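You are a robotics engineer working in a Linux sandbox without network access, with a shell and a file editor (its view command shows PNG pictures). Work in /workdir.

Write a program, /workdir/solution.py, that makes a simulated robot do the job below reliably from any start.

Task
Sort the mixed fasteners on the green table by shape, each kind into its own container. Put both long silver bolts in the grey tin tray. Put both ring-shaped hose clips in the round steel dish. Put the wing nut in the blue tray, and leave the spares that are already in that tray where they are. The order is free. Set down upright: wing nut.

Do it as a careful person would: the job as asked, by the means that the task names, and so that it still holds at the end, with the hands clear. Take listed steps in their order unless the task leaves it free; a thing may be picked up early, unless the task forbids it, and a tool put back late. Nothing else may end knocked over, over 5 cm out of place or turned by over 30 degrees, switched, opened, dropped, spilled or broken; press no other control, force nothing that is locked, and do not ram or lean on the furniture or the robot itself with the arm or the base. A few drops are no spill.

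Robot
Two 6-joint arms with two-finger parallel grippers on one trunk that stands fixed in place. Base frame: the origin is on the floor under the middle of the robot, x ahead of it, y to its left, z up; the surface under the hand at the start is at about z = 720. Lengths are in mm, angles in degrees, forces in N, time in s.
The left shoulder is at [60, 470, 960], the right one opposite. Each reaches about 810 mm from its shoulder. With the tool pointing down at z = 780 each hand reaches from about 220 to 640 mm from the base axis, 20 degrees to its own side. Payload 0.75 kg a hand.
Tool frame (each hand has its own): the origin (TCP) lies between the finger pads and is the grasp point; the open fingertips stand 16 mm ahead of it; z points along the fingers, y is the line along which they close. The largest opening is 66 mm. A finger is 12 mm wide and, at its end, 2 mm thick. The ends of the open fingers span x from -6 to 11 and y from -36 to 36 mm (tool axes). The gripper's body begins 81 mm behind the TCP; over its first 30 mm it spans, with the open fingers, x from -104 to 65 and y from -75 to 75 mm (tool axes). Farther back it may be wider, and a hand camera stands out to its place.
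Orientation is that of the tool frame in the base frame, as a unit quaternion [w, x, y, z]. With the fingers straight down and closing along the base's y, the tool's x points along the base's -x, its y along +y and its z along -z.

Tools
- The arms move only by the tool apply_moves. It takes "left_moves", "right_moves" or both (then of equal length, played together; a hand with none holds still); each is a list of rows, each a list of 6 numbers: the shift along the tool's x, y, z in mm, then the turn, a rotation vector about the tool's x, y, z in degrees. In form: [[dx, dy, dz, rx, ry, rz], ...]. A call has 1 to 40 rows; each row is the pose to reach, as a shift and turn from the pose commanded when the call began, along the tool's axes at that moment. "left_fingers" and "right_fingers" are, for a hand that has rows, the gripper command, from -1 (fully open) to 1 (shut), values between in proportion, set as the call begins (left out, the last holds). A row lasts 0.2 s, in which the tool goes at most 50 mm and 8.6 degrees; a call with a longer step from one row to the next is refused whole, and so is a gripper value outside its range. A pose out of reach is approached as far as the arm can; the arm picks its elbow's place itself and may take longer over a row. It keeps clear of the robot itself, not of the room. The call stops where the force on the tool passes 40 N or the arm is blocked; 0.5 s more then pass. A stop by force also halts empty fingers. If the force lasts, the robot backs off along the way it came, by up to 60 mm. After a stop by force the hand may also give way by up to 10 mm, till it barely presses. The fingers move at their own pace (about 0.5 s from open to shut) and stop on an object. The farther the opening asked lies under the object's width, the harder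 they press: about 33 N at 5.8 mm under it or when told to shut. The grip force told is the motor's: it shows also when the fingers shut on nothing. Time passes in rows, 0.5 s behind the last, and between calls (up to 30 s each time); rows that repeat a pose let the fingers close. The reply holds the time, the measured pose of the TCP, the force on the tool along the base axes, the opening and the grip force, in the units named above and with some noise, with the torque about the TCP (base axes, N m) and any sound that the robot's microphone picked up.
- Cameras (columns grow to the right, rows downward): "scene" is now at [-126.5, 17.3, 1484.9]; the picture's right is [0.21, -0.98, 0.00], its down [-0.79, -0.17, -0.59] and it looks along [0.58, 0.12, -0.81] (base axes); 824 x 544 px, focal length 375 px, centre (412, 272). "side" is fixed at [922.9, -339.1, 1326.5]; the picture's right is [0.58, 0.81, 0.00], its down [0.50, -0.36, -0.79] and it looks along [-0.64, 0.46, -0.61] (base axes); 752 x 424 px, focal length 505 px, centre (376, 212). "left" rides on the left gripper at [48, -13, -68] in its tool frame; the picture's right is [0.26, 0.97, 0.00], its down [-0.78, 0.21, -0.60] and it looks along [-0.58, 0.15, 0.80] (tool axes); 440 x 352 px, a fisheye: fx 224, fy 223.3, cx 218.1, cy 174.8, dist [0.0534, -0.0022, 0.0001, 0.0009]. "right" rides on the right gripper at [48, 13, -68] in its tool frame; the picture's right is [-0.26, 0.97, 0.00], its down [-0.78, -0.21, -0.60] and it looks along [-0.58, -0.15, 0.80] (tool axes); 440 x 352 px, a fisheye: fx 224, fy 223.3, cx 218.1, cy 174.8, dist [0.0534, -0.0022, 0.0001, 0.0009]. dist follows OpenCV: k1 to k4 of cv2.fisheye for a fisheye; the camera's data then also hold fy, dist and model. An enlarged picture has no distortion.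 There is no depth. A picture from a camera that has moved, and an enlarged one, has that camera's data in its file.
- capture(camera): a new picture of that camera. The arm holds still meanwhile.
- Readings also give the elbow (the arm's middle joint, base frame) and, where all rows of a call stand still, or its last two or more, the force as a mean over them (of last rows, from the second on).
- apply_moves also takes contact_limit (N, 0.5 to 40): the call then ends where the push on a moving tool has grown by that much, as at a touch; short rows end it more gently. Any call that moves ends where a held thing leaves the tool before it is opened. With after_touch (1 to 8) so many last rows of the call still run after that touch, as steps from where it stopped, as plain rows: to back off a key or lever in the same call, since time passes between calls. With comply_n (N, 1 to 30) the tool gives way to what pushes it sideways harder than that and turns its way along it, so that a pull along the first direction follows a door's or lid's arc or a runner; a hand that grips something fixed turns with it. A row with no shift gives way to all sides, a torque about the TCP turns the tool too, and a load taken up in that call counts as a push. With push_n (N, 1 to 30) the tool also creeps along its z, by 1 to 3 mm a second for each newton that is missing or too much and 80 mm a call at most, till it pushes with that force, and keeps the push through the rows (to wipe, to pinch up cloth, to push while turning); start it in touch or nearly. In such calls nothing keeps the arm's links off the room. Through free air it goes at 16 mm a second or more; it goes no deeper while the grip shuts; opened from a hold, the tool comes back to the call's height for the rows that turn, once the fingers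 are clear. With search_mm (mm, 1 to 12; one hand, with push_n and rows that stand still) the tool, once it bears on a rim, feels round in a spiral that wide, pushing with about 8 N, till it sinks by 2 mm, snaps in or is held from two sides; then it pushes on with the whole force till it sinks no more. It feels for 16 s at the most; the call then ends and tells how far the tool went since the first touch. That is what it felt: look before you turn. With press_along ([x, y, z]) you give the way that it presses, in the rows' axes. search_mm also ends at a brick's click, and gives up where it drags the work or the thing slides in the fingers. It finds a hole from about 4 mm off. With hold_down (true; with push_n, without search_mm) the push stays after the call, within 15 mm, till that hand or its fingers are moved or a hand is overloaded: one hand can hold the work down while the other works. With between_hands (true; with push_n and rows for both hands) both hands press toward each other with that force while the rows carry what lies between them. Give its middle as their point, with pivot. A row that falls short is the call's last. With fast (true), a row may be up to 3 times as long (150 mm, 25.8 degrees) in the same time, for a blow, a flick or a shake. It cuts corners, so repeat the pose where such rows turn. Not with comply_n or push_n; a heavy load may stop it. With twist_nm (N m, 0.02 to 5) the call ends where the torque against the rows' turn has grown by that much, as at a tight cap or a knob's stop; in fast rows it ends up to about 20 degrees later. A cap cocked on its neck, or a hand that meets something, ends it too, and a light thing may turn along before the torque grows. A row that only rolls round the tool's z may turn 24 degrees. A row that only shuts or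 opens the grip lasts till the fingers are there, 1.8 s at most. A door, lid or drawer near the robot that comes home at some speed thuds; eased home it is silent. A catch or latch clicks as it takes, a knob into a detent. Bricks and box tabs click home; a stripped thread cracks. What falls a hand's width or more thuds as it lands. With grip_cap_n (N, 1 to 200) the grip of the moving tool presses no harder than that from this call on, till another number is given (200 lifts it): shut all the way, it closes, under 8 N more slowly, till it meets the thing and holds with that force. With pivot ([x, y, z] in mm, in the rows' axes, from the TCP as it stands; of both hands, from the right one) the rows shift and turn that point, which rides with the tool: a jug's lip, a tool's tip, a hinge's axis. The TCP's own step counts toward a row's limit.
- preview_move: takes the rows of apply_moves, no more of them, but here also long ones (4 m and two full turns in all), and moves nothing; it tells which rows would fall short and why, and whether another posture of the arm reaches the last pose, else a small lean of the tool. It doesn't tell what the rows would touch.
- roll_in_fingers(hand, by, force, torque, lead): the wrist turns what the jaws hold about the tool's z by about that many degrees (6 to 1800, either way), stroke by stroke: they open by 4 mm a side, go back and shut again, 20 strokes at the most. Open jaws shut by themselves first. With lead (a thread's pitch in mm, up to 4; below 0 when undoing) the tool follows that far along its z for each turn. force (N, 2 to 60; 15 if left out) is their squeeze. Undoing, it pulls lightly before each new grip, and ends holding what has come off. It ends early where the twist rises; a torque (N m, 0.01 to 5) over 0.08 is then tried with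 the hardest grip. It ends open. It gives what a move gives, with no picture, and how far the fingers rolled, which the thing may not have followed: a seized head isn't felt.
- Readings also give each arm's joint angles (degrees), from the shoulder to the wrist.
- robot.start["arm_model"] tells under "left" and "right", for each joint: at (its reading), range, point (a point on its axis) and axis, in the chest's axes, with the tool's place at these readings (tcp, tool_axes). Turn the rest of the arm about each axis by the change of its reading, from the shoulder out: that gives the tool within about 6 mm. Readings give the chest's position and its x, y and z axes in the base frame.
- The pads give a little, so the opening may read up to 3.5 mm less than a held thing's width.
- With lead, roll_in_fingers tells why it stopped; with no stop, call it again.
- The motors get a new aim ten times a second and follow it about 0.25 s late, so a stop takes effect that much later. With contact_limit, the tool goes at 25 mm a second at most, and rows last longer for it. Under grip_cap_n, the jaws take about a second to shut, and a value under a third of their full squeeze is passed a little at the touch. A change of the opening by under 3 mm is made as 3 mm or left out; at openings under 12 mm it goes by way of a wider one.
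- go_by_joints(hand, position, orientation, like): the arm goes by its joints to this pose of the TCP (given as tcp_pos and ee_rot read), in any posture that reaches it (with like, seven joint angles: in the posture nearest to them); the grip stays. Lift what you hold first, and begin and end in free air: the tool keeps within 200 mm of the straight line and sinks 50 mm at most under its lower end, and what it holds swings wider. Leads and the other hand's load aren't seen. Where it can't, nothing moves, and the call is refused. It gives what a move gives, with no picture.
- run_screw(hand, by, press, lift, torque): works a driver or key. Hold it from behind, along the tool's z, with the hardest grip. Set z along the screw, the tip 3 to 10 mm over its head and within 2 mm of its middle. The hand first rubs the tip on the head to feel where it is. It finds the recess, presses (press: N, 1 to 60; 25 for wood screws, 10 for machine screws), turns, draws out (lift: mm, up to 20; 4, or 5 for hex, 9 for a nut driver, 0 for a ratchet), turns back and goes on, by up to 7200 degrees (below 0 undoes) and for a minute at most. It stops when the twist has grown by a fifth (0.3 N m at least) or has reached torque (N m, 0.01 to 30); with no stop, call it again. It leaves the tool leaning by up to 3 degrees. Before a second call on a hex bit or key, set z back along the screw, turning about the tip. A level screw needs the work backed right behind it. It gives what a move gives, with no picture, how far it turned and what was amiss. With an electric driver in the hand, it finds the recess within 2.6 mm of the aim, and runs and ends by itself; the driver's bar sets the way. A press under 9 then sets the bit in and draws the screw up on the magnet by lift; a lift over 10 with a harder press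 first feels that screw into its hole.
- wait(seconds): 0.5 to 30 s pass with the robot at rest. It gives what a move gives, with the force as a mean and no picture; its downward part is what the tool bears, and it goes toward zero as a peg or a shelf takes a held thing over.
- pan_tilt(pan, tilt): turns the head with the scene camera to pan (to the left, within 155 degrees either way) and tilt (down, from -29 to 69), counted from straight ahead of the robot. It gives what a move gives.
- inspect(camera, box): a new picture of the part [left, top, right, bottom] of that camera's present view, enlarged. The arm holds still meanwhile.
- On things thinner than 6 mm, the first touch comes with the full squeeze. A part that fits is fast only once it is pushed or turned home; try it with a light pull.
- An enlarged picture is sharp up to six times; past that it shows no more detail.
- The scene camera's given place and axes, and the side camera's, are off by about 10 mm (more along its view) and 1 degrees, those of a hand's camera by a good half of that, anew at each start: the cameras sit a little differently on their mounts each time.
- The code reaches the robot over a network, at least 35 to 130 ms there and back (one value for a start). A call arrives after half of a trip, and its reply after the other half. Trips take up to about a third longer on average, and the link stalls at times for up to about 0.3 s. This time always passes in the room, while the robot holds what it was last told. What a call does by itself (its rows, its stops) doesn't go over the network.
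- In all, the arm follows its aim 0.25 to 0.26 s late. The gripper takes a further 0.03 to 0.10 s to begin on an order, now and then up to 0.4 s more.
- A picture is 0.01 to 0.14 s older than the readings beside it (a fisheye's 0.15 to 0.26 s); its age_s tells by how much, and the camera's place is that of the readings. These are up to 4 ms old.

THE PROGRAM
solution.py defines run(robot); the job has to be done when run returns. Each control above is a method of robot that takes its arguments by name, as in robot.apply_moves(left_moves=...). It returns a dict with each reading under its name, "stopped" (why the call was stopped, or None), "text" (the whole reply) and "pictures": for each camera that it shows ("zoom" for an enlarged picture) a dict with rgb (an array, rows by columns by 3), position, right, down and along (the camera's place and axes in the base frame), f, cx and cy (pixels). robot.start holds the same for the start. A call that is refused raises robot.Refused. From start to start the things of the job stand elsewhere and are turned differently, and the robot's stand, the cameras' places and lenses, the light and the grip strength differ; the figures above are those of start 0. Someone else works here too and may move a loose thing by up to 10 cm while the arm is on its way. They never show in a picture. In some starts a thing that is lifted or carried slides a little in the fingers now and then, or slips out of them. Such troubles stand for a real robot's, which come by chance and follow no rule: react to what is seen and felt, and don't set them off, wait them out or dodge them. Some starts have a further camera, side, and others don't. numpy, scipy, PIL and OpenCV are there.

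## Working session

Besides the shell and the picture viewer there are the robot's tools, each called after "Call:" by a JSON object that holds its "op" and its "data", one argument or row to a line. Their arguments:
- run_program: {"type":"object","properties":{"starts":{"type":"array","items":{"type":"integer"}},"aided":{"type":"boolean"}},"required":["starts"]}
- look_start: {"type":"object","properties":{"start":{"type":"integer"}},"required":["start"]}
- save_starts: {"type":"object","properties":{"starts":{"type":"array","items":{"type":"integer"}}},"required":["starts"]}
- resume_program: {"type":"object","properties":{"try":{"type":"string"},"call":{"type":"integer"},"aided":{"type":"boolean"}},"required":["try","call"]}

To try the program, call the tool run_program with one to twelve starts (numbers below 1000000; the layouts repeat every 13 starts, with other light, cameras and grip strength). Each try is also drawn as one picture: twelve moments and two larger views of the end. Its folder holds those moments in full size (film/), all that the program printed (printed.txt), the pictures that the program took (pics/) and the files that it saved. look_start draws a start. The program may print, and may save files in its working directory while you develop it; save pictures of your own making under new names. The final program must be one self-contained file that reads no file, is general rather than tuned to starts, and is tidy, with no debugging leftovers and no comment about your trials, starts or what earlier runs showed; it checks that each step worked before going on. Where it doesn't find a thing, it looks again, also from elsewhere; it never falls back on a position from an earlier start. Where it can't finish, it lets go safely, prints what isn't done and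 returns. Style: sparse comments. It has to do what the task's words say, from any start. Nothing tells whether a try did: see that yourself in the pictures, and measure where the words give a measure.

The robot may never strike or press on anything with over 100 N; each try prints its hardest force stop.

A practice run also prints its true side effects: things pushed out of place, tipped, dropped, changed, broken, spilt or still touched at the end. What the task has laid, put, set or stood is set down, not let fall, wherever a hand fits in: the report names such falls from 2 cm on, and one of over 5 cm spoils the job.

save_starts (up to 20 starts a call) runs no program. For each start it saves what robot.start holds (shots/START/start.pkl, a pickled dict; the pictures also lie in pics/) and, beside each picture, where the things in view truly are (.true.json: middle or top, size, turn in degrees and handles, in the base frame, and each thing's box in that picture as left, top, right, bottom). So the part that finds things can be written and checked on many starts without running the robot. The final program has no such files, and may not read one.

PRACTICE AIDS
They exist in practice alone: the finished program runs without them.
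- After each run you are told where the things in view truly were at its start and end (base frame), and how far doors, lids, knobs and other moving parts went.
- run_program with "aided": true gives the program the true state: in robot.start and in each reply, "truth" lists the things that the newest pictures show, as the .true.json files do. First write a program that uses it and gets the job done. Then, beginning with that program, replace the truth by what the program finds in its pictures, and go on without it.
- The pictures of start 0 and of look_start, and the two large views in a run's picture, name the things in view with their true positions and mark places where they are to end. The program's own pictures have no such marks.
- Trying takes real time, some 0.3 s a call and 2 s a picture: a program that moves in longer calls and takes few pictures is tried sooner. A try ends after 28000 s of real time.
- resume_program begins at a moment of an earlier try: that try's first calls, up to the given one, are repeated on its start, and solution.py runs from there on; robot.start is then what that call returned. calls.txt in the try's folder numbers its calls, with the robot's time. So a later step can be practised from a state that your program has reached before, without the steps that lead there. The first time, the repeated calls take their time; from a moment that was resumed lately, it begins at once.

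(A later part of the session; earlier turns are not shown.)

View /workdir/v/a.png

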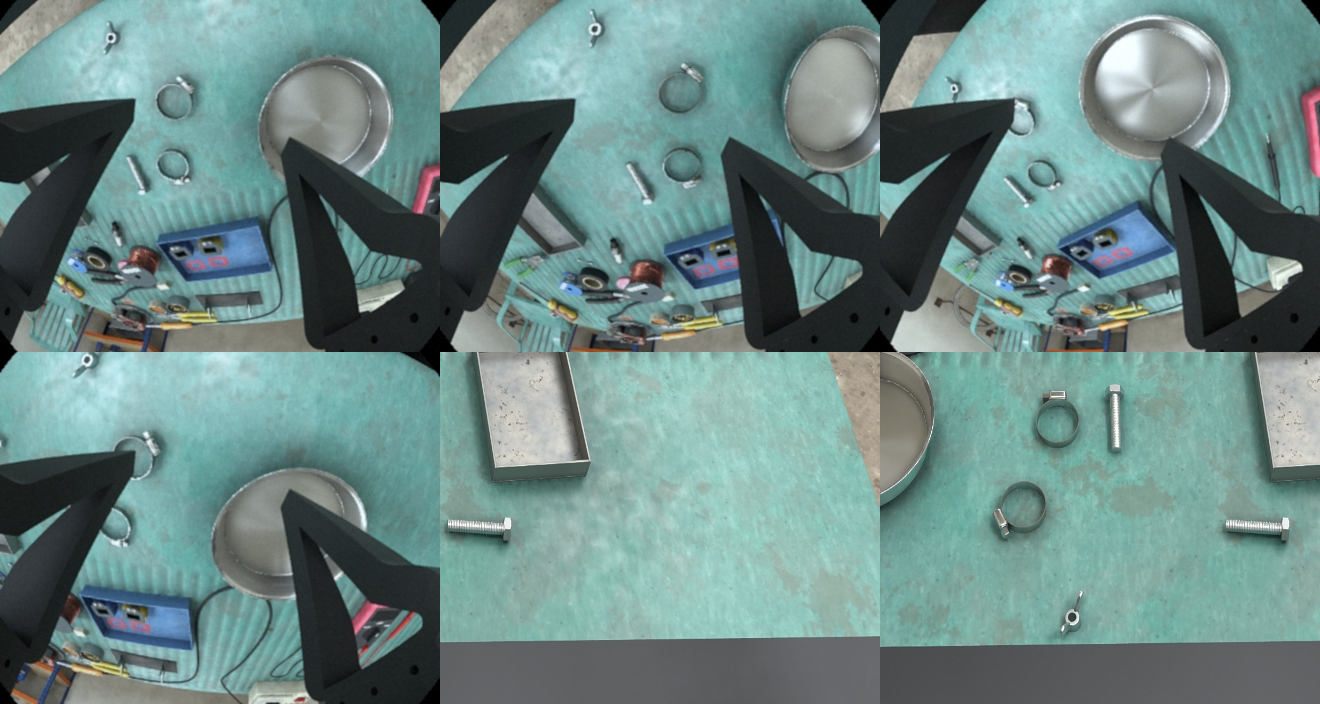

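```bash
cd /workdir && ls && wc -l src/*.py && cat build.sh && cat src/a_head.py src/b_view.py
```

```text
__pycache__
bolts.pkl
build.sh
cal.pkl
close.pkl
edit.py
mont.py
pics
runs
shots
sol.py
solution.py
src
src_bak1
src_bak2
start0
t_bolt.py
t_common.py
t_dev.py
t_eval.py
t_fallen.py
t_inside.py
t_looks.py
t_plan.py
t_tops.py
tops.pkl
v
   91 src/a_head.py
  219 src/b_view.py
  309 src/c_things.py
  291 src/d_arm.py
  322 src/e_plan.py
  342 src/f_job.py
   62 src/x_base.py
   80 src/x_vis.py
   35 src/y_exp1.py
   39 src/y_exp2.py
   63 src/z_dev.py
 1853 total
#!/bin/bash
# build.sh -> sol.py (clean); build.sh dev -> solution.py with logging; build.sh final -> clean solution.py
cd /workdir; cat src/[a-h]_*.py > sol.py
[ "$1" = dev ] && cat sol.py src/z_dev.py > solution.py
[ "$1" = final ] && cp sol.py solution.py
python3 -m py_compile sol.py
"""Sort bolts, hose clips and a wing nut into their containers.

The head camera maps the table from above. Every hand picture is matched to the table's
texture in that map, which tells where the hand truly is. The map's frame is the base frame
with the table top at z = 0. Lengths are in mm, angles in degrees.
"""
from copy import copy
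from dataclasses import dataclass, replace
from functools import cached_property
from itertools import product

import cv2
import numpy as np
from scipy.optimize import least_squares
from scipy.spatial.transform import Rotation

TABLE_Z = 720.0
MAP_LOW = np.array([150.0, -480.0])
MAP_SIZE = np.array([660.0, 960.0])
MAP_RES = 0.6
UP = np.array([0.0, 0.0, 1.0])


class Trouble(Exception):
    """A step did not work; look again and plan anew."""


# ---------------------------------------------------------------- geometry

def turn(axis, angle):
    """Rotation matrices about the x (0), y (1) or z (2) axis."""
    a = np.radians(np.asarray(angle, float))
    i, j = (axis + 1) % 3, (axis + 2) % 3
    R = np.zeros(a.shape + (3, 3))
    R[..., axis, axis] = 1
    R[..., i, i] = R[..., j, j] = np.cos(a)
    R[..., j, i] = np.sin(a)
    R[..., i, j] = -np.sin(a)
    return R


def pose(R, p):
    T = np.zeros(np.broadcast_shapes(np.shape(R)[:-2], np.shape(p)[:-1]) + (4, 4))
    T[..., :3, :3], T[..., :3, 3], T[..., 3, 3] = R, p, 1
    return T


def carry(T, points):
    """Points (n, 3) moved by one pose or by a stack of poses."""
    return points @ np.swapaxes(T[..., :3, :3], -1, -2) + T[..., None, :3, 3]


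def nudged(T, change):
    """T shifted by change[:3] and turned about its own origin by the rotation vector change[3:]."""
    R = Rotation.from_rotvec(change[3:], degrees=True).as_matrix()
    return pose(R @ T[..., :3, :3], T[..., :3, 3] + change[:3])


def difference(T, base):
    """The change for which nudged(base, change) is T."""
    R = Rotation.from_matrix(T[:3, :3] @ base[:3, :3].T)
    return np.r_[T[:3, 3] - base[:3, 3], R.as_rotvec(degrees=True)]


def wrap(angle, period=360):
    return (angle + period / 2) % period - period / 2


def heading(angle):
    a = np.radians(angle)
    return np.stack([np.cos(a), np.sin(a), np.zeros_like(a)], -1)


def lattice(*axes):
    return np.stack(np.meshgrid(*axes, indexing="ij"), -1).reshape(-1, len(axes))


def plane(low, size, res, z):
    """A level grid of points: rows run along x, columns along y."""
    x, y = (low[k] + res * np.arange(int(size[k] / res), dtype=np.float32) for k in (0, 1))
    return np.stack(np.broadcast_arrays(x[:, None], y[None], np.float32(z)), -1)


def blur(image, sigma):
    return cv2.GaussianBlur(image.astype(np.float32), (0, 0), sigma)


def disc(radius):
    r = np.arange(-int(radius), int(radius) + 1)
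    return (np.hypot(r[:, None], r) <= radius).astype(np.uint8)


# ---------------------------------------------------------------- pictures

class View:
    """A picture, its lens, and its camera's pose in the map's frame."""

    def __init__(self, rgb, T, f, centre, dist=None, paint=None):
        self.rgb, self.T, self.dist = rgb, T, dist
        self.f, self.centre = np.asarray(f, float), np.asarray(centre, float) - 0.5
        self.paint = self.table_paint() if paint is None else paint
        self.hidden = rgb.max(2) == 0
        self.metal_floor = False

    @classmethod
    def of(cls, reply, paint=None):
        pic = next(iter(reply["pictures"].values()))
        R = Rotation.from_matrix(np.c_[pic["right"], pic["down"], pic["along"]]).as_matrix()
        dist = pic["dist"] if pic.get("model") == "fisheye" else None
        return cls(pic["rgb"], pose(R, pic["position"] - TABLE_Z * UP),
                   (pic["f"], pic.get("fy", pic["f"])), (pic["cx"], pic["cy"]), dist, paint)

    @property
    def eye(self):
        return self.T[:3, 3]

    def project(self, points):
        d = (points - self.eye.astype(points.dtype)) @ self.T[:3, :3].astype(points.dtype)
        if self.dist is None:
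            scale = 1 / np.maximum(d[..., 2], 1e-3)
        else:
            r = np.maximum(np.hypot(d[..., 0], d[..., 1]), 1e-6)
            a = np.arctan2(r, d[..., 2])
            scale = a * np.polyval([*self.dist[::-1], 1], a * a) / r
        return (self.centre + self.f * d[..., :2] * scale[..., None]).astype(np.float32)

    def sample(self, image, points, outside=0):
        """The image's values where the points appear."""
        uv = np.clip(self.project(points), -9, 9999).reshape(-1, 2)
        count = len(uv)
        uv = np.pad(uv, ((0, 1024 - count % 1024), (0, 0))).reshape(-1, 1024, 2)
        values = cv2.remap(image.astype(np.float32, copy=False), uv, None, cv2.INTER_LINEAR,
                           borderValue=(outside,) * 4)
        return values.reshape((-1,) + image.shape[2:])[:count].reshape(points.shape[:-1] + image.shape[2:])

    def cover(self, points, margin=0):
        """The pixels that the points' hull covers."""
        mask = np.zeros(self.hidden.shape, np.uint8)
        cv2.fillConvexPoly(mask, cv2.convexHull(np.clip(self.project(points), -5000, 5000).astype(np.int32)), 1)
        return cv2.dilate(mask, disc(margin)) > 0

    def hide(self, hulls):
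        for points in hulls:
            self.hidden |= self.cover(points, 2)

    @cached_property
    def log(self):
        return np.log(blur(self.rgb, 0.8) + 4)

    def table_paint(self):
        """How green and how blue the table's paint looks to this camera."""
        r, g, b = self.log[::3, ::3].reshape(-1, 3).T
        green = g - (r + b) / 2
        painted = (green > 0.09) & (green < 0.35) & (g > 3.6)
        if painted.sum() < 200:
            return 0.17, -0.07
        return float(np.median(green[painted])), float(np.median((b - g)[painted]))

    @cached_property
    def green(self):
        """0 on neutral things, 1 on the table."""
        return self.log @ np.float32([-0.5, 1, -0.5]) / self.paint[0]

    @cached_property
    def blue(self):
        """About 0 on the table and on metal, 0.3 on the blue tray."""
        return self.log[..., 2] - self.log[..., 1] - self.paint[1]

    @cached_property
    def shine(self):
        """High on the upward faces of metal parts."""
        grey = -np.abs(np.minimum(self.green, 1.4) + 0.3)
        warm = np.clip(self.log[..., 0] - self.log[..., 2], -0.6, 0.4)
        return 0.34 * grey + 0.3 * warm + 0.4 * self.log[..., 1]

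    @cached_property
    def light(self):
        """Brightness against the table's."""
        painted = self.green > 0.6
        level = float(np.median(self.log[..., 1][painted])) if painted.sum() > 500 else 4.8
        return np.exp(self.log[..., 1] - level)

    @cached_property
    def table(self):
        green, blue = blur(self.green, 1.2), blur(self.blue, 1.2)
        return (green > 0.36) & (green < 2.0) & (np.abs(blue) < 0.12) & (self.light > 0.4) & ~self.hidden

    @cached_property
    def washers(self):
        """The flat red spares in the blue tray."""
        return cv2.dilate(np.uint8((self.green < -1.6) & (self.blue > 0)), disc(3)) > 0

    @cached_property
    def ground(self):
        """What lies about level with the table: its paint, and the blue tray's floor."""
        return self.table | ((np.abs(blur(self.blue, 1.2) - 0.34) < 0.15) | self.washers) & ~self.hidden


def stitch(tiles):
    """Pictures taken from one place, joined into one that looks straight down."""
    grid = plane(MAP_LOW, MAP_SIZE, MAP_RES, 0)
    total, weight = np.zeros(grid.shape, np.float32), np.zeros(grid.shape[:2], np.float32)
    for tile in tiles:
        inside = np.pad(np.ones(np.subtract(tile.rgb.shape[:2], 6), np.uint8), 3)
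        w = tile.sample(cv2.distanceTransform(inside, cv2.DIST_L2, 3) ** 2, grid)
        total += tile.sample(tile.rgb, grid) * w[..., None]
        weight += w
    eye = tiles[0].eye
    R = np.array([[0, 1, 0], [1, 0, 0], [0, 0, -1.0]])
    return View(total / np.maximum(weight, 1e-6)[..., None], pose(R, eye), (eye[2] / MAP_RES,) * 2,
                (eye[:2] - MAP_LOW)[::-1] / MAP_RES + 0.5)


def table_texture(view, low, size, res, reach=np.inf):
    """The paint's fine pattern seen from above, at even contrast, and where it is seen."""
    grid = plane(low, size, res, 0)
    seen = view.sample(view.ground, grid) > 0.99
    seen &= np.linalg.norm(grid[..., :2] - view.eye[:2], axis=-1) < reach
    seen = cv2.erode(seen.astype(np.uint8), disc(2)).astype(np.float32)
    log = view.sample(view.log, grid)
    layers = np.dstack([log[..., 1], log[..., 1] - log[..., 0]]) * seen[..., None]

    def smooth(image, sigma):
        return blur(image, sigma) / (blur(seen, sigma)[..., None] + 1e-4)

    detail = (smooth(layers, 0.9) - smooth(layers, 4.5)) * seen[..., None]
    power = smooth(detail ** 2, 9).sum(2, keepdims=True)
    return detail / np.sqrt(power + 0.005 ** 2), seen


class TableMap:
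    """The table's texture, against which a hand camera's pose is measured."""

    def __init__(self):
        self.levels = {}

    def draw(self, top):
        self.levels = {res: table_texture(top, MAP_LOW, MAP_SIZE, res)[0] for res in (MAP_RES, 2 * MAP_RES)}

    def match(self, view, res, half, search):
        """Table points as the view has them, and where the map has the same patches."""
        full = self.levels[res]
        reach = max(1.8 * view.eye[2], 190)
        first = np.clip((view.eye[:2] - reach - MAP_LOW) // res, 0, np.subtract(full.shape[:2], 60)).astype(int)
        count = np.minimum(int(2 * reach / res), full.shape[:2] - first)
        low = MAP_LOW + first * res
        texture, seen = table_texture(view, low, (count + 0.5) * res, res, reach)
        s = int(search / res)
        full = cv2.copyMakeBorder(full, s, s, s, s, cv2.BORDER_CONSTANT)[first[0]:, first[1]:]
        pairs = []
        for i, j in lattice(range(half, count[0] - half, half), range(half, count[1] - half, half)):
            window = np.s_[i - half:i + half + 1, j - half:j + half + 1]
            if not seen[i, j] or seen[window].mean() < 0.65:
                continue
            around = full[i - half:i + half + 2 * s + 1, j - half:j + half + 2 * s + 1]
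            fit = cv2.matchTemplate(around, texture[window], cv2.TM_CCORR) / (2 * half + 1) ** 2
            a, b = np.unravel_index(fit.argmax(), fit.shape)
            if 0 < a < 2 * s and 0 < b < 2 * s and fit[a, b] > 0.2:
                shift = np.array([a + summit(fit[a - 1:a + 2, b]), b + summit(fit[a, b - 1:b + 2])]) - s
                pairs.append([(i, j), (i, j) + shift])
        return low + res * np.reshape(pairs, (-1, 2, 2)).transpose(1, 0, 2)

    def locate(self, view, doubt):
        """Correct the view's pose. Returns the matched rays and map points, or None."""
        guess = view.T
        for res, half, search in ((2 * MAP_RES, 16, doubt), (MAP_RES, 20, 6), (MAP_RES, 20, 3)):
            here, there = self.match(view, res, half, search)
            good = cv2.findHomography(here, there, cv2.RANSAC, 2.5 * res)[1] if len(here) >= 8 else None
            if good is None or good.sum() < (7 if search == doubt else 20):
                view.T = guess
                return None
            good = good.ravel() > 0
            rays = (np.c_[here[good], np.zeros(good.sum())] - view.eye) @ view.T[:3, :3]
            there = there[good]

            def misfit(change):
                return np.r_[(on_table(nudged(guess, change), rays) - there).ravel(),
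                             change * [0.02, 0.02, 0.02, 0.3, 0.3, 0.3]]

            fit = least_squares(misfit, difference(view.T, guess), loss="soft_l1", f_scale=res / 2)
            view.T = nudged(guess, fit.x)
        if np.median(np.abs(fit.fun)) > 0.7 or np.abs(fit.x[3:]).max() > min(doubt ** 2 / 50, 10):
            view.T = guess
            return None
        return rays, there


def summit(three):
    """Offset of the peak of a parabola through three values."""
    a, b, c = three
    return 0.5 * (a - c) / np.minimum(a - 2 * b + c, -1e-9)


def on_table(T, rays, z=0):
    d = rays @ T[:3, :3].T
    return T[:2, 3] + d[..., :2] * (z - T[2, 3]) / d[..., 2:]


def head_tilt(top, sightings):
    """The turn of the head camera that makes its map agree best with the hand pictures."""
    head_rays = [(np.c_[there, np.zeros(len(there))] - top.eye) @ top.T[:3, :3] for _, _, there in sightings]

    def misfit(x):
        head = nudged(top.T, np.r_[0, 0, 0, x[:2], 0])
        parts = [on_table(nudged(T, change), rays) - on_table(head, seen)
                 for (T, rays, _), seen, change in zip(sightings, head_rays, x[2:].reshape(-1, 6))]
        return np.r_[np.concatenate(parts).ravel(), 0.5 * x[:2]]

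    return least_squares(misfit, np.zeros(2 + 6 * len(sightings)), loss="soft_l1", f_scale=0.3).x[:2]
```

```bash
cd /workdir && cat src/c_things.py
```

```text
# ---------------------------------------------------------------- things

@dataclass
class Thing:
    kind: str
    at: np.ndarray  # the middle of its underside
    yaw: float
    score: float = 1.0

    @property
    def T(self):
        return pose(turn(2, self.yaw), self.at)

    def local(self, points):
        return (points - self.at) @ turn(2, self.yaw)

    def to_own(self, part):
        return replace(part, at=self.local(part.at), yaw=part.yaw - self.yaw)

    def from_own(self, part):
        return replace(part, at=carry(self.T, part.at[None])[0], yaw=part.yaw + self.yaw)


# length, width and height of the rim; the dish is round
CONTAINERS = {"tin tray": (130, 90, 22), "steel dish": (150, 150, 42), "blue tray": (170, 120, 22)}
FLOOR_Z = {"tin tray": 2.0, "steel dish": 14.0, "blue tray": 2.0}
WALL = {"tin tray": 1.5, "steel dish": 13.0, "blue tray": 3.0}  # from the rim's outer edge to the floor's
HOME = {"bolt": "tin tray", "hose clip": "steel dish", "wing nut": "blue tray"}
COUNT = {"bolt": 2, "hose clip": 2, "wing nut": 1}


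def depth_inside(container, points):
    """How far inside the container's rim the points lie, seen from above."""
    length, width, _ = CONTAINERS[container.kind]
    x, y = np.moveaxis(np.abs(container.local(points)[..., :2]), -1, 0)
    if container.kind == "steel dish":
        return length / 2 - np.hypot(x, y)
    return np.minimum(length / 2 - x, width / 2 - y)


def vacated(view, container, margin):
    """Whether the table shows where the container is thought to stand."""
    points = carry(container.T, lattice(*[np.arange(-84, 85, 4.0)] * 2, [CONTAINERS[container.kind][2]]))
    return view.sample(view.table, points[depth_inside(container, points) > margin]).mean() > 0.04


def rim_outline(kind):
    """Points on the rim's outer edge, and their outward directions."""
    length, width, height = CONTAINERS[kind]
    if kind == "steel dish":
        normals = heading(np.arange(0, 360, 4.0))
        return normals * length / 2 + height * UP, normals
    points, normals = [], []
    for angle, out, along in ((0, length, width), (90, width, length), (180, length, width), (270, width, length)):
        for s in np.arange(4 - along / 2, along / 2 - 3, 4.0):
            points.append(heading(angle) * out / 2 + heading(angle + 90) * s + height * UP)
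            normals.append(heading(angle))
    return np.array(points), np.array(normals)


def fit_rim(view, container, scaled=False):
    """The container fitted to the edges near its rim, and its size against the expected one."""
    outline, normals = rim_outline(container.kind)
    outside = blur(np.clip(view.green, -0.2, 0.8), 0.8)
    if container.kind == "blue tray":
        outside = blur(-3 * np.clip(view.blue, 0, 0.3), 0.8)
        facing = ((container.local(view.eye) - outline) * normals).sum(1) > 0
        outline[facing, 2] = 0
    x = np.array([*container.at[:2], container.yaw, 1.0])

    def placed(x):
        return carry(pose(turn(2, x[2]), np.r_[x[:2], 0]), outline * [x[3], x[3], 1])

    for span in (9, 4, 2.5):
        steps = np.arange(-span - 0.75, span + 0.8, 0.25)
        points, across = placed(x), normals @ turn(2, x[2]).T
        line = points[:, None] + across[:, None] * steps[:, None]
        profile = view.sample(outside, line)
        rise = profile[:, 6:] - profile[:, :-6]
        visible = view.sample(view.hidden, line, 1).max(1) < 0.5
        edges = points + across * steps[3:-3][rise.argmax(1), None]
        sharp = visible & (rise.max(1) > 0.1)
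        if sharp.sum() < 12:
            return replace(container, score=0.0), 1.0
        start = x.copy()

        def misfit(x):
            gap = ((placed(x) - edges) * across).sum(1)
            return np.r_[gap[sharp], (x[:3] - start[:3]) * 0.05, (x[3] - 1) * (1 if scaled else 1e4)]

        fit = least_squares(misfit, x, loss="cauchy", f_scale=span / 6, x_scale=[1, 1, 1, 0.01])
        x = fit.x
    score = (np.abs(fit.fun[:-4]) < 1.2).sum() / max(visible.sum(), 40)
    return Thing(container.kind, np.r_[x[:2], 0], x[2], score), x[3]


def find_container(view, kind, scaled=False):
    length, width, height = CONTAINERS[kind]
    res = 3.0
    grid = plane(MAP_LOW, MAP_SIZE, res, height)
    if kind == "blue tray":
        area = np.minimum(view.sample(view.blue > 0.15, grid), view.sample(view.blue > 0.15, grid - height * UP))
    else:
        area = view.sample((np.abs(view.green + 0.3) < 0.66) & (np.abs(view.blue) < 0.2) & (view.light > 0.25), grid)
    patch = plane((-120, -120), (243, 243), res, 0)
    best = None
    for yaw in [0] if kind == "steel dish" else range(0, 180, 5):
        depth = depth_inside(Thing(kind, np.zeros(3), yaw), patch)
        inner, border, band = depth > 0, (depth > 0) & (depth < 9), (depth < 0) & (depth > -9)
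        kernel = 0.5 * inner / inner.sum() + 0.5 * border / border.sum() - band / band.sum()
        fit = cv2.filter2D(area, -1, kernel.astype(np.float32), borderType=cv2.BORDER_CONSTANT)
        cell = np.unravel_index(fit.argmax(), fit.shape)
        if best is None or fit[cell] > best.score:
            best = Thing(kind, np.r_[grid[cell][:2], 0], yaw, fit[cell])
    container, scale = fit_rim(view, best, scaled)
    return (container, scale) if best.score > 0.4 and container.score > 0.3 else (None, 1.0)


@dataclass
class Shape:
    """How a part looks, and the room that it takes."""
    ridges: np.ndarray  # bright lines; rows of point, direction, distance to either side, weight
    anchor: np.ndarray  # a place amid bright metal
    discs: np.ndarray  # upright cylinders; rows of x, y, radius, height
    sure: float  # the ridge score from which on a match counts
    period: float = 360
    contrast: float = 0.3


def ridge(points, direction, gap, weight=1):
    return np.c_[points, np.broadcast_to(direction, points.shape), np.tile((gap, weight), (len(points), 1))]


def ring(radius, z, angles, gap):
    angles = np.asarray(angles, float)
    return ridge(heading(angles) * radius + z * UP, heading(angles + 90), gap)


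def lying_wing(side, along, across):
    """Points along and across one wing of a nut that lies on its side, counted from the wing's tip."""
    return ((0, 15.7, 3.2) + lattice(along, across) @ [(0.72, 0.64, -0.27), (-0.66, 0.75, 0)]) * (1, side, 1)


SHAPES = {
    "bolt": Shape(
        np.vstack([ridge(lattice(np.linspace(-19, 19, 7), [-2.2, 2.2], [9.5]), (1, 0, 0), 9.5),
                   ridge(lattice([-25.5, 25.5], [-2.2, 0, 2.2], [12]), (1, 0, 0), 15),
                   ridge(lattice([-38, -34, 34, 38], [0], [10.5]), (1, 0, 0), 8, weight=-1.5)]),
        np.array([0, 0, 9.5]),
        np.array([(-24, 0, 10, 18), (24, 0, 10, 18), *[(x, 0, 6, 14) for x in range(-12, 13, 6)]]),
        sure=0.8, period=180, contrast=0.35),
    "hose clip": Shape(
        np.vstack([ring(20.6, 11, np.arange(35, 330, 14.5), 2.0),
                   ridge(lattice([24.8], [-6, -3, 0, 3, 6], [11]), (0, 1, 0), 7)]),
        np.array([24.8, 0, 11]),
        np.array([(0, 0, 21.5, 12), (24, -8, 7, 12), (24, 0, 6, 12), (24, 8, 7, 12)]), sure=0.6, contrast=0.18),
    "wing nut": Shape(
        np.vstack([ring(5.2, 10, [45, 75, 105, 135, -45, -75, -105, -135], 3.8),
                   ridge(np.linspace((9.5, 0, 14), (17, 0, 18), 4), (0.88, 0, 0.47), 3.2),
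                   ridge(np.linspace((-9.5, 0, 14), (-17, 0, 18), 4), (-0.88, 0, 0.47), 3.2)]),
        np.array([0, 0, 10.0]),
        np.array([(0, 0, 8, 12), (-14, 0, 5, 19), (14, 0, 5, 19)]), sure=0.72, period=180),
    "fallen nut": Shape(
        np.vstack([ridge(lying_wing(side, along, [-1.2, 1.2]), (0.72, 0.64 * side, -0.27), 6.2, weight)
                   for side in (1, -1) for along, weight in (([-11, -8, -5, -2, 1], 1), ([6], -1.5))]),
        np.array([-3.5, 12.6, 4.5]),
        np.array([(-12, 0, 8, 15), (-3, -13, 7, 8), (-3, 13, 7, 8)]), sure=0.81, contrast=0.2),
}


def view_into(view, container, others=()):
    """The view prepared for finding parts in a container. On metal, only fine detail tells them."""
    if container.kind == "blue tray":
        return view
    outline, normals = rim_outline(container.kind)
    floor = (outline - WALL[container.kind] * normals) * (1, 1, 0) + FLOOR_Z[container.kind] * UP
    opening, outer, inner = (view.cover(carry(container.T, points)) for points in (
        outline - 3.5 * normals, floor + 2.5 * normals, floor - 2.5 * normals))
    used = opening & (inner | ~outer) & ~view.hidden
    for part in others:
        used &= ~view.cover(hull_of(part, 2))
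    fine = np.abs(view.log[..., 1] - blur(view.log[..., 1], 1.5))
    view = copy(view)
    view.shine = 1.2 * blur(np.tanh(np.maximum(fine - 0.01, 0) / 0.02) * used, 2) / (blur(used, 2) + 0.2)
    view.light, view.metal_floor = np.ones_like(fine), True
    return view


def shape_in(view, kind):
    shape = SHAPES[kind]
    return replace(shape, ridges=shape.ridges + 5 * np.eye(8)[6], sure=shape.sure - 0.15) if view.metal_floor else shape


def ridge_score(view, shape, places, yaws, bright):
    """How well the shape shows at each of the places (n, 3) with each of the yaws."""
    R = turn(2, yaws).astype(np.float32)
    ridges = shape.ridges.astype(np.float32)
    offsets, along = (np.swapaxes(R @ ridges[:, k:k + 3].T, 1, 2) for k in (0, 3))
    across = np.cross(along, (places.mean(0) - view.eye).astype(np.float32))
    across *= ridges[:, 6:7] / (np.linalg.norm(across, axis=-1, keepdims=True) + 1e-6)
    points = places.astype(np.float32)[:, None, None] + offsets
    sides = np.maximum(view.sample(view.shine, points + across, 9), view.sample(view.shine, points - across, 9))
    rise = (view.sample(bright, points) - sides) / shape.contrast
    weight = ridges[:, 7]
    return np.tanh(1.5 * np.maximum(rise, np.where(weight > 0, -0.15, 0))) @ weight / (weight > 0).sum()


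def refine_part(view, part):
    """The part fitted to the picture. A score above 0 is a sure match."""
    shape = shape_in(view, part.kind)
    at, yaw = part.at, part.yaw
    for step in (1, 1, 0.5, 0.25):
        places = at + lattice(*[np.arange(-2, 3) * step] * 2, [0])
        yaws = yaw + np.arange(-2, 3) * step * 3
        score = ridge_score(view, shape, places, yaws, view.shine)
        weight = np.exp((score - score.max()) / 0.01)
        at, yaw = np.average(places, 0, weight.sum(1)), np.average(yaws, 0, weight.sum(0))
    part = Thing(part.kind, at, wrap(yaw), float(score.max()) - shape.sure)
    body = carry(part.T, shape.ridges[shape.ridges[:, 7] > 0, :3])
    if view.metal_floor:
        flaws = [0.8 - view.sample(view.shine, body).mean()]
    else:
        flaws = [abs(np.median(view.sample(view.green, body)) + 0.4) - 1.1, 0.75 - bare_around(view, part)]
        if part.kind == "bolt":
            flaws += shank_flaws(view, part)
        if part.kind == "fallen nut":
            beside = carry(part.T, np.vstack([lying_wing(side, [-6, -3, 0, 3], [-6.5, 6.5]) for side in (1, -1)]))
            flaws += [2 * (0.95 - view.sample(view.ground | view.hidden, beside).mean())]
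    part.score -= float(np.maximum(flaws, 0).sum())
    return part


def hull_of(part, margin=0.0):
    """Points round the part's bottom (first half) and top."""
    rim = heading(np.arange(0, 360, 30.0))
    return carry(part.T, np.vstack([(x, y, z * height) + rim * (radius + margin)
                                    for z in (0, 1) for x, y, radius, height in SHAPES[part.kind].discs]))


def bare_around(view, part):
    """The share of the part's surroundings that is bare ground."""
    around = hull_of(part, 8)
    hidden = view.sample(view.hidden, around, 1).reshape(2, -1).max(0) > 0.5
    bare = view.sample(view.ground if part.at[2] > 0 else view.table, around).reshape(2, -1).max(0)
    return float(bare[~hidden].mean()) if not hidden.all() else 0.0


def shank_flaws(view, bolt):
    """A bolt's shank is evenly bright; a spark plug is black and white, and a tool's handle is dark."""
    points = carry(bolt.T, lattice(np.arange(-17.5, 18), np.arange(-3, 3.5), [9.5])).reshape(6, -1, 3)
    seen = view.sample(view.hidden, points, 1).max(1) < 0.5
    light = view.sample(view.light, points, 1).mean(1)[seen]
    return [2 * (np.log(light).std() - 0.1), 1.5 * (0.95 - light.mean())] if seen.any() else [1.0]


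def find_parts(view, kind, low, size, z=0.0, most=8):
    """The best matches for a kind of part that lies at height z within a rectangle."""
    shape = shape_in(view, kind)
    res = 2.0
    grid = plane(low, size, res / 2, z + shape.anchor[2])
    shine = blur(view.sample(view.shine, grid), 0.8)
    metal = cv2.morphologyEx(shine, cv2.MORPH_TOPHAT, disc(11)) * (view.sample(view.light, grid) > 0.6)
    metal = cv2.dilate(metal, disc(5 if kind == "wing nut" else 1))[::2, ::2]
    anchors = grid[::2, ::2][metal > 0.25]
    if not len(anchors):
        return []
    pixels = view.f[0] / np.linalg.norm(anchors.mean(0) - view.eye)
    bright = cv2.dilate(view.shine, disc(max(1.0 * pixels, 1)))
    yaws = np.arange(0, shape.period, 8.0)
    about_anchor = replace(shape, ridges=shape.ridges - np.r_[shape.anchor, np.zeros(5)])
    tiles = (anchors[:, :2] // 50) @ [100, 1]
    found = []
    for tile in np.unique(tiles):
        places = anchors[tiles == tile]
        score = ridge_score(view, about_anchor, places, yaws, bright)
        found += [(row.max(), place, yaws[row.argmax()]) for row, place in zip(score, places)]
    parts, tried = [], []
    for score, place, yaw in sorted(found, key=lambda f: -f[0]):
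        if len(tried) == 3 * most or score < 0.35:
            break
        if all(np.linalg.norm(place - other) > 5 for other in tried):
            tried.append(place)
            parts.append(refine_part(view, Thing(kind, place - turn(2, yaw) @ shape.anchor, yaw)))
    return distinct(parts)[:most]


def find_inside(view, kind, container, others=()):
    """The sure matches for a kind of part in a container, apart from the other parts there."""
    parts = find_parts(view_into(view, container, others), kind, container.at[:2] - 100, (200, 200),
                       FLOOR_Z[container.kind], most=4)
    return [part for part in parts if part.score > 0 and depth_inside(container, part.at) > 5]


def in_full_view(view, part):
    return view.sample(view.hidden, hull_of(part, 4), 1).mean() < 0.03


def distance(part, other):
    return np.linalg.norm((part.at - other.at)[:2])


def distinct(parts, apart=22):
    kept = []
    for part in sorted(parts, key=lambda p: -p.score):
        if all(distance(part, other) > apart for other in kept):
            kept.append(part)
    return kept
```

```bash
cd /workdir && cat src/d_arm.py
```

```text
# ---------------------------------------------------------------- arms
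# A station is (x, y, z, az, tilt, side): where the point GRIP is, and how the tool is turned.

UPPER_ARM, FOREARM, HAND = 305.9, 300.0, 200.0
ELBOW_OFFSET, WRIST_RADIUS = 11.3, 70.0
GRIP = np.array([3.0, 0.0, 11.0])
FULL_OPENING = 66.0
# how far each joint rests from its command after it has fallen (first row) or risen
USUAL_LAG = np.array([[0.13, 2.5, 0.75, 0.12, 0.2, 0.15], [-0.13, 0.33, -0.05, -0.12, -0.27, -0.15]])
JOINT_SLACK = np.array([0.1, 0.15, 0.2, 0.4, 0.3, 0.5])


def tool_pose(station):
    """Fingers down and closing across the heading az; tilt swings them ahead, side to the left."""
    az, tilt, side = np.moveaxis(station[..., 3:], -1, 0)
    R = turn(2, az) @ turn(0, side) @ turn(1, 180 - tilt)
    return pose(R, station[..., :3] - R @ GRIP)


def raised(station, height):
    return station + np.r_[0, 0, height, 0, 0, 0]


def level(station, z):
    return np.r_[station[:2], z, station[3:]]


def between(stations, pace=35):
    path = []
    for a, b in zip(stations, stations[1:]):
        steps = max(np.linalg.norm((b - a)[:3]) / pace, np.linalg.norm((b - a)[3:]) / 7)
        path += list(np.linspace(a, b, int(steps) + 2)[1:])


def arm_angles(shoulder, T):
    """Swing, lean, bend and the three wrist angles for tool poses; NaN out of reach."""
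    x, y, z = np.moveaxis(T[..., :3, 3] - HAND * T[..., :3, 2] - shoulder, -1, 0)
    cosine = (x * x + y * y + z * z - UPPER_ARM ** 2 - FOREARM ** 2) / (2 * UPPER_ARM * FOREARM)
    bend = np.arccos(np.where(np.abs(cosine) < 1, cosine, np.nan))
    lean = np.arctan2(np.hypot(x, y), z) - np.arctan2(FOREARM * np.sin(bend), UPPER_ARM + FOREARM * np.cos(bend))
    swing, lean, bend = np.degrees([np.arctan2(y, x), lean, bend])
    W = turn(1, -lean - bend) @ turn(2, -swing) @ T[..., :3, :3]
    wrist = np.degrees([np.arctan2(W[..., 1, 2], W[..., 0, 2]), np.arccos(np.clip(W[..., 2, 2], -1, 1)),
                        np.arctan2(W[..., 2, 1], -W[..., 2, 0])])
    return np.stack([swing, lean, bend, *wrist], -1)


def arm_pose(shoulder, q):
    upper = turn(2, q[0]) @ turn(1, q[1])
    fore = upper @ turn(1, q[2])
    R = fore @ turn(2, q[3]) @ turn(1, q[4]) @ turn(2, q[5])
    return pose(R, shoulder + UPPER_ARM * upper[:, 2] + FOREARM * fore[:, 2] + HAND * R[:, 2])


def finger_points(opening, side, depths=(16, 8, 0, -9, -19, -31, -45, -62)):
    """Points on one finger's hull in the tool frame."""
    points = []
    for z in depths:
        half, thickness = 5.5 + 0.24 * (16 - z), min(2 + 0.4 * (16 - z), 24)
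        points += [(GRIP[0] + u * half, side * (opening / 2 + v * thickness), z) for u in (-1, 1) for v in (0, 1)]
    return np.array(points)


def gripper_points(opening, sign):
    rail = lattice([-30, 30], np.linspace(-75, 75, 9), [-81])
    camera = np.vstack([lattice([42, 60], [-24 * sign, -3 * sign], [-66]), lattice([65], [-26 * sign, 0], [-81])])
    back = lattice([-104, -80, -55], [-24, 0, 24], [-92])
    return np.vstack([finger_points(opening, 1), finger_points(opening, -1), rail, camera, back])


def finger_outline(opening, sign):
    """Points on the fingers' edges as the hand camera sees them, and the edges' directions."""
    points, directions = [], []
    for side, lower_x in ((sign, -7.3), (-sign, -4.2)):
        corners = np.array([(13.3, 12.2, -10), (8.1, 1.1, 16), (8.1, 0, 16), (-1.8, 0, 16), (lower_x, 0, -10)])
        corners = (corners + (0, opening / 2, 0)) * (1, side, 1)
        for a, b in corners[[(0, 1), (2, 3), (3, 4)], :]:
            points.append(a + (b - a) * np.linspace(0.12, 0.88, 12)[:, None])
            directions.append(np.tile((a - b) * side, (12, 1)))
    return np.vstack(points), np.vstack(directions)


def measure_mount(view, given, sign):
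    """The hand camera's pose in the tool frame, from where it sees the open fingers; or None."""
    points, directions = finger_outline(FULL_OPENING, sign)
    view = View(view.rgb, given, view.f, view.centre + 0.5, view.dist, view.paint)
    light, change = np.minimum(view.light, 0.7), np.zeros(6)

    def outward(T):
        normals = np.cross(directions, points - T[:3, 3])
        return normals / np.linalg.norm(normals, axis=1, keepdims=True)

    for span in (12, 8, 4, 2, 1.2):
        steps = np.arange(-span, span + 0.01, 0.1)
        line = points[:, None] + outward(view.T)[:, None] * steps[:, None]
        profile = view.sample(light, line, np.nan)
        rise = np.nan_to_num(profile[:, 8:] - profile[:, :-8])
        rays = (line[np.arange(len(line)), rise.argmax(1) + 4] - view.eye) @ view.T[:3, :3]

        def misfit(change):
            T = nudged(given, change)
            gaps = (rays @ T[:3, :3].T * outward(T)).sum(1)
            return np.r_[np.where(rise.max(1) > 0.06, gaps, span), change * [0.05, 0.05, 0.03, 2, 2, 2]]

        fit = least_squares(misfit, change, loss="cauchy", f_scale=span / 5)
        change, view.T = fit.x, nudged(given, fit.x)
    return view.T if np.mean(np.abs(fit.fun[:-6]) < 0.45) > 0.75 else None


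class Arm:
    """One arm and its camera. `fix` leads from the pose that is read to the true pose in the map."""

    def __init__(self, robot, side):
        self.robot, self.side = robot, side
        self.sign = 1 if side == "left" else -1
        self.shoulder = np.add(robot.start["chest position"], (60, 470 * self.sign, -TABLE_Z))
        self.home = np.array([300, 430 * self.sign, 290, -10 * self.sign, 0, 0.0])
        self.fix = np.zeros(6)
        self.rising = np.ones(6, int)
        self.note(robot.start)
        self.lens = View.of({"pictures": {side: robot.start["pictures"][side]}})
        self.given_mount = self.mount = np.linalg.inv(self.read) @ self.lens.T
        self.paint = None
        self.command = self.station = self.grip = None

    def note(self, reply):
        w, x, y, z = reply[f"{self.side}_ee_rot"]
        self.read = pose(Rotation.from_quat([x, y, z, w]).as_matrix(), reply[f"{self.side}_tcp_pos"] - TABLE_Z * UP)
        self.opening = reply[f"{self.side}_width"]

    @property
    def T(self):
        return nudged(self.read, self.fix)

    @property
    def grip_point(self):
        return carry(self.T, GRIP[None])[0]

    def to_read(self, stations):
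        return nudged(tool_pose(stations), -self.fix)

    def angles(self, stations):
        return arm_angles(self.shoulder, self.to_read(stations))

    def radial(self, points):
        """The heading from the shoulder to the points."""
        d = points[..., :2] - self.shoulder[:2]
        return np.degrees(np.arctan2(d[..., 1], d[..., 0]))

    def jump(self, station):
        """Go by the joints; afterwards the commanded pose is known exactly."""
        T, q = self.to_read(station), self.angles(station)
        self.rising = (q > arm_angles(self.shoulder, self.read)).astype(int)
        x, y, z, w = Rotation.from_matrix(T[:3, :3]).as_quat()
        like = [-self.sign * q[0], q[1] - ELBOW_OFFSET, 0, q[2] + ELBOW_OFFSET, -self.sign * q[3], q[4], -self.sign * q[5]]
        try:
            reply = self.robot.go_by_joints(hand=self.side, position=(T[:3, 3] + TABLE_Z * UP).tolist(),
                                            orientation=[w, x, y, z], like=[float(a) for a in like])
        except self.robot.Refused:
            raise Trouble(f"the {self.side} arm cannot go there")
        self.note(reply)
        self.command, self.station = T, station
        self.check(reply)

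    def check(self, reply):
        if reply["stopped"] or "as far as the arm can" in reply["text"]:
            self.command = None
            raise Trouble(f"the {self.side} arm did not get there: {(reply['stopped'] or 'out of reach').split(';')[0]}")

    def send(self, rows, opening=None):
        order = {f"{self.side}_moves": np.asarray(rows, float).tolist()}
        if opening is not None:
            order[f"{self.side}_fingers"] = float(np.clip(1 - 2 * opening / FULL_OPENING, -1, 1))
        reply = self.robot.apply_moves(**order)
        self.note(reply)
        return reply

    def follow(self, commands, opening=None):
        rows, back = [np.zeros(6)], np.linalg.inv(self.command)
        for command in commands:
            row = difference(back @ command, np.eye(4))
            steps = max(np.linalg.norm((row - rows[-1])[:3]) / 48, np.linalg.norm((row - rows[-1])[3:]) / 8.3)
            rows += list(np.linspace(rows[-1], row, int(steps) + 2)[1:])
        self.command = commands[-1]
        self.check(self.send(rows[1:] + rows[-1:], opening))

    def reach(self, q):
        return np.linalg.norm(arm_pose(np.zeros(3), q)[:2, 3])

    def lag(self, rising, q):
        """How far each joint usually rests from its command; the shoulder's lag grows with the reach."""
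        lag = USUAL_LAG[rising, range(6)]
        lag[1] *= 0.4 + self.reach(q) / 830
        return lag

    def go(self, *stations, pace=35, opening=None):
        """Straight lines through the stations, each joint's command leading it by its friction."""
        path = between([np.r_[self.grip_point, self.station[3:]], *stations], pace)
        wanted = self.angles(path)
        if np.isnan(wanted).any():
            raise Trouble("the way is out of reach")
        for first in range(0, len(path), 18):
            q, commands = arm_angles(self.shoulder, self.read), []
            extra = np.clip(q - arm_angles(self.shoulder, self.command) - self.lag(self.rising, q), -0.4, 0.4)
            for want in wanted[first:first + 18]:
                moving = np.abs(want - q) > JOINT_SLACK
                rising = np.where(moving, want > q, self.rising)
                extra = np.where(rising == self.rising, np.nan_to_num(extra), 0)
                self.rising, q = rising, np.where(moving, want, q)
                commands.append(arm_pose(self.shoulder, want - self.lag(rising, want) - extra))
            self.follow(commands, opening)
            self.station = path[first:first + 18][-1]

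    def touch_down(self, most, expected=0.0):
        """Sink till the hand is held up, then lift it just clear. Returns the height of the touch.

        Only the shoulder presses, which keeps the hand from sliding and dragging a tray along.
        """
        start, least = self.read, 0.0
        q = arm_angles(self.shoulder, start)
        lag = q - arm_angles(self.shoulder, self.command)
        lowering = self.lag(np.ones(6, int), q)[1]
        lag[1] = lag[1] if lag[1] < lowering + 0.5 else lowering

        def lowered(depth):
            return arm_angles(self.shoulder, nudged(start, np.r_[-depth * UP, 0, 0, 0])) - lag

        for depth in np.arange(2, most, 2):
            q = lowered(min(depth, start[2, 3] - self.read[2, 3] + 2))
            q[1] = lowered(depth)[1]
            if np.isnan(q).any():
                break
            before = self.read[2, 3]
            self.follow([arm_pose(self.shoulder, q)])
            short = depth - (start[2, 3] - self.read[2, 3])
            least = min(least, short)
            if before - self.read[2, 3] < 0.7 and short > least + (2.5 if self.grip_point[2] < expected + 4 else 6):
                touch = self.grip_point[2]
                self.unload(q)
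                return touch
        self.rising[1], self.station = 1, np.r_[self.grip_point, self.station[3:]]
        return np.inf

    def unload(self, command):
        """Raise the shoulder's command through its friction till the hand begins to rise."""
        q, z = arm_angles(self.shoulder, self.read), self.read[2, 3]
        self.rising[1] = 0
        lifting = q[1] - self.lag(self.rising, q)[1]
        for lean in np.arange(lifting + 1.2, lifting - 1, -np.degrees(1.5 / self.reach(q))):
            self.follow([arm_pose(self.shoulder, np.r_[command[0], lean, command[2:]])])
            if self.read[2, 3] > z + 0.6:
                break
        self.station = np.r_[self.grip_point, self.station[3:]]

    def fingers(self, opening):
        self.follow([self.command] * 2, opening)

    def holds(self):
        return self.grip is not None and abs(self.opening - self.grip.width) < 1.5 + 0.06 * self.grip.width

    def let_go(self):
        grip, self.grip = self.grip, None
        self.fingers(max(grip.release, min(self.opening + 10, FULL_OPENING)))

    def regain(self, height):
        """After a stop: straight up to that height, and make the commanded pose known again."""
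        rise = max(height - self.grip_point[2], 10) + 20
        self.send(np.linspace(0, 1, int(rise / 15) + 2)[1:, None] * np.r_[rise * self.T[2, :3], 0, 0, 0])
        az, side, pitch = Rotation.from_matrix(self.T[:3, :3] @ turn(1, 180)).as_euler("ZXY", degrees=True)
        radial = self.radial(self.grip_point)
        self.jump(np.r_[self.grip_point, radial + wrap(az - radial), -pitch, side])

    def picture(self, target=None, half=120):
        """A hand picture, enlarged round the target if there is one."""
        if target is None:
            reply = self.robot.capture(camera=self.side)
        else:
            self.lens.T = self.T @ self.mount
            middle = np.clip(self.lens.project(target), half, np.subtract(self.lens.rgb.shape[1::-1], half))
            reply = self.robot.inspect(camera=self.side, box=[int(v) for v in (*(middle - half), *(middle + half))])
        view = View.of(reply, self.paint)
        self.read = view.read = view.T @ np.linalg.inv(self.given_mount)
        view.T = self.T @ self.mount
        view.hide(carry(self.T, finger_points(self.opening, side)) for side in (1, -1))
        return view

    def settle(self, view):
        """Take the view's measured pose as the truth."""
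        self.fix = difference(view.T @ np.linalg.inv(self.mount), view.read)
```

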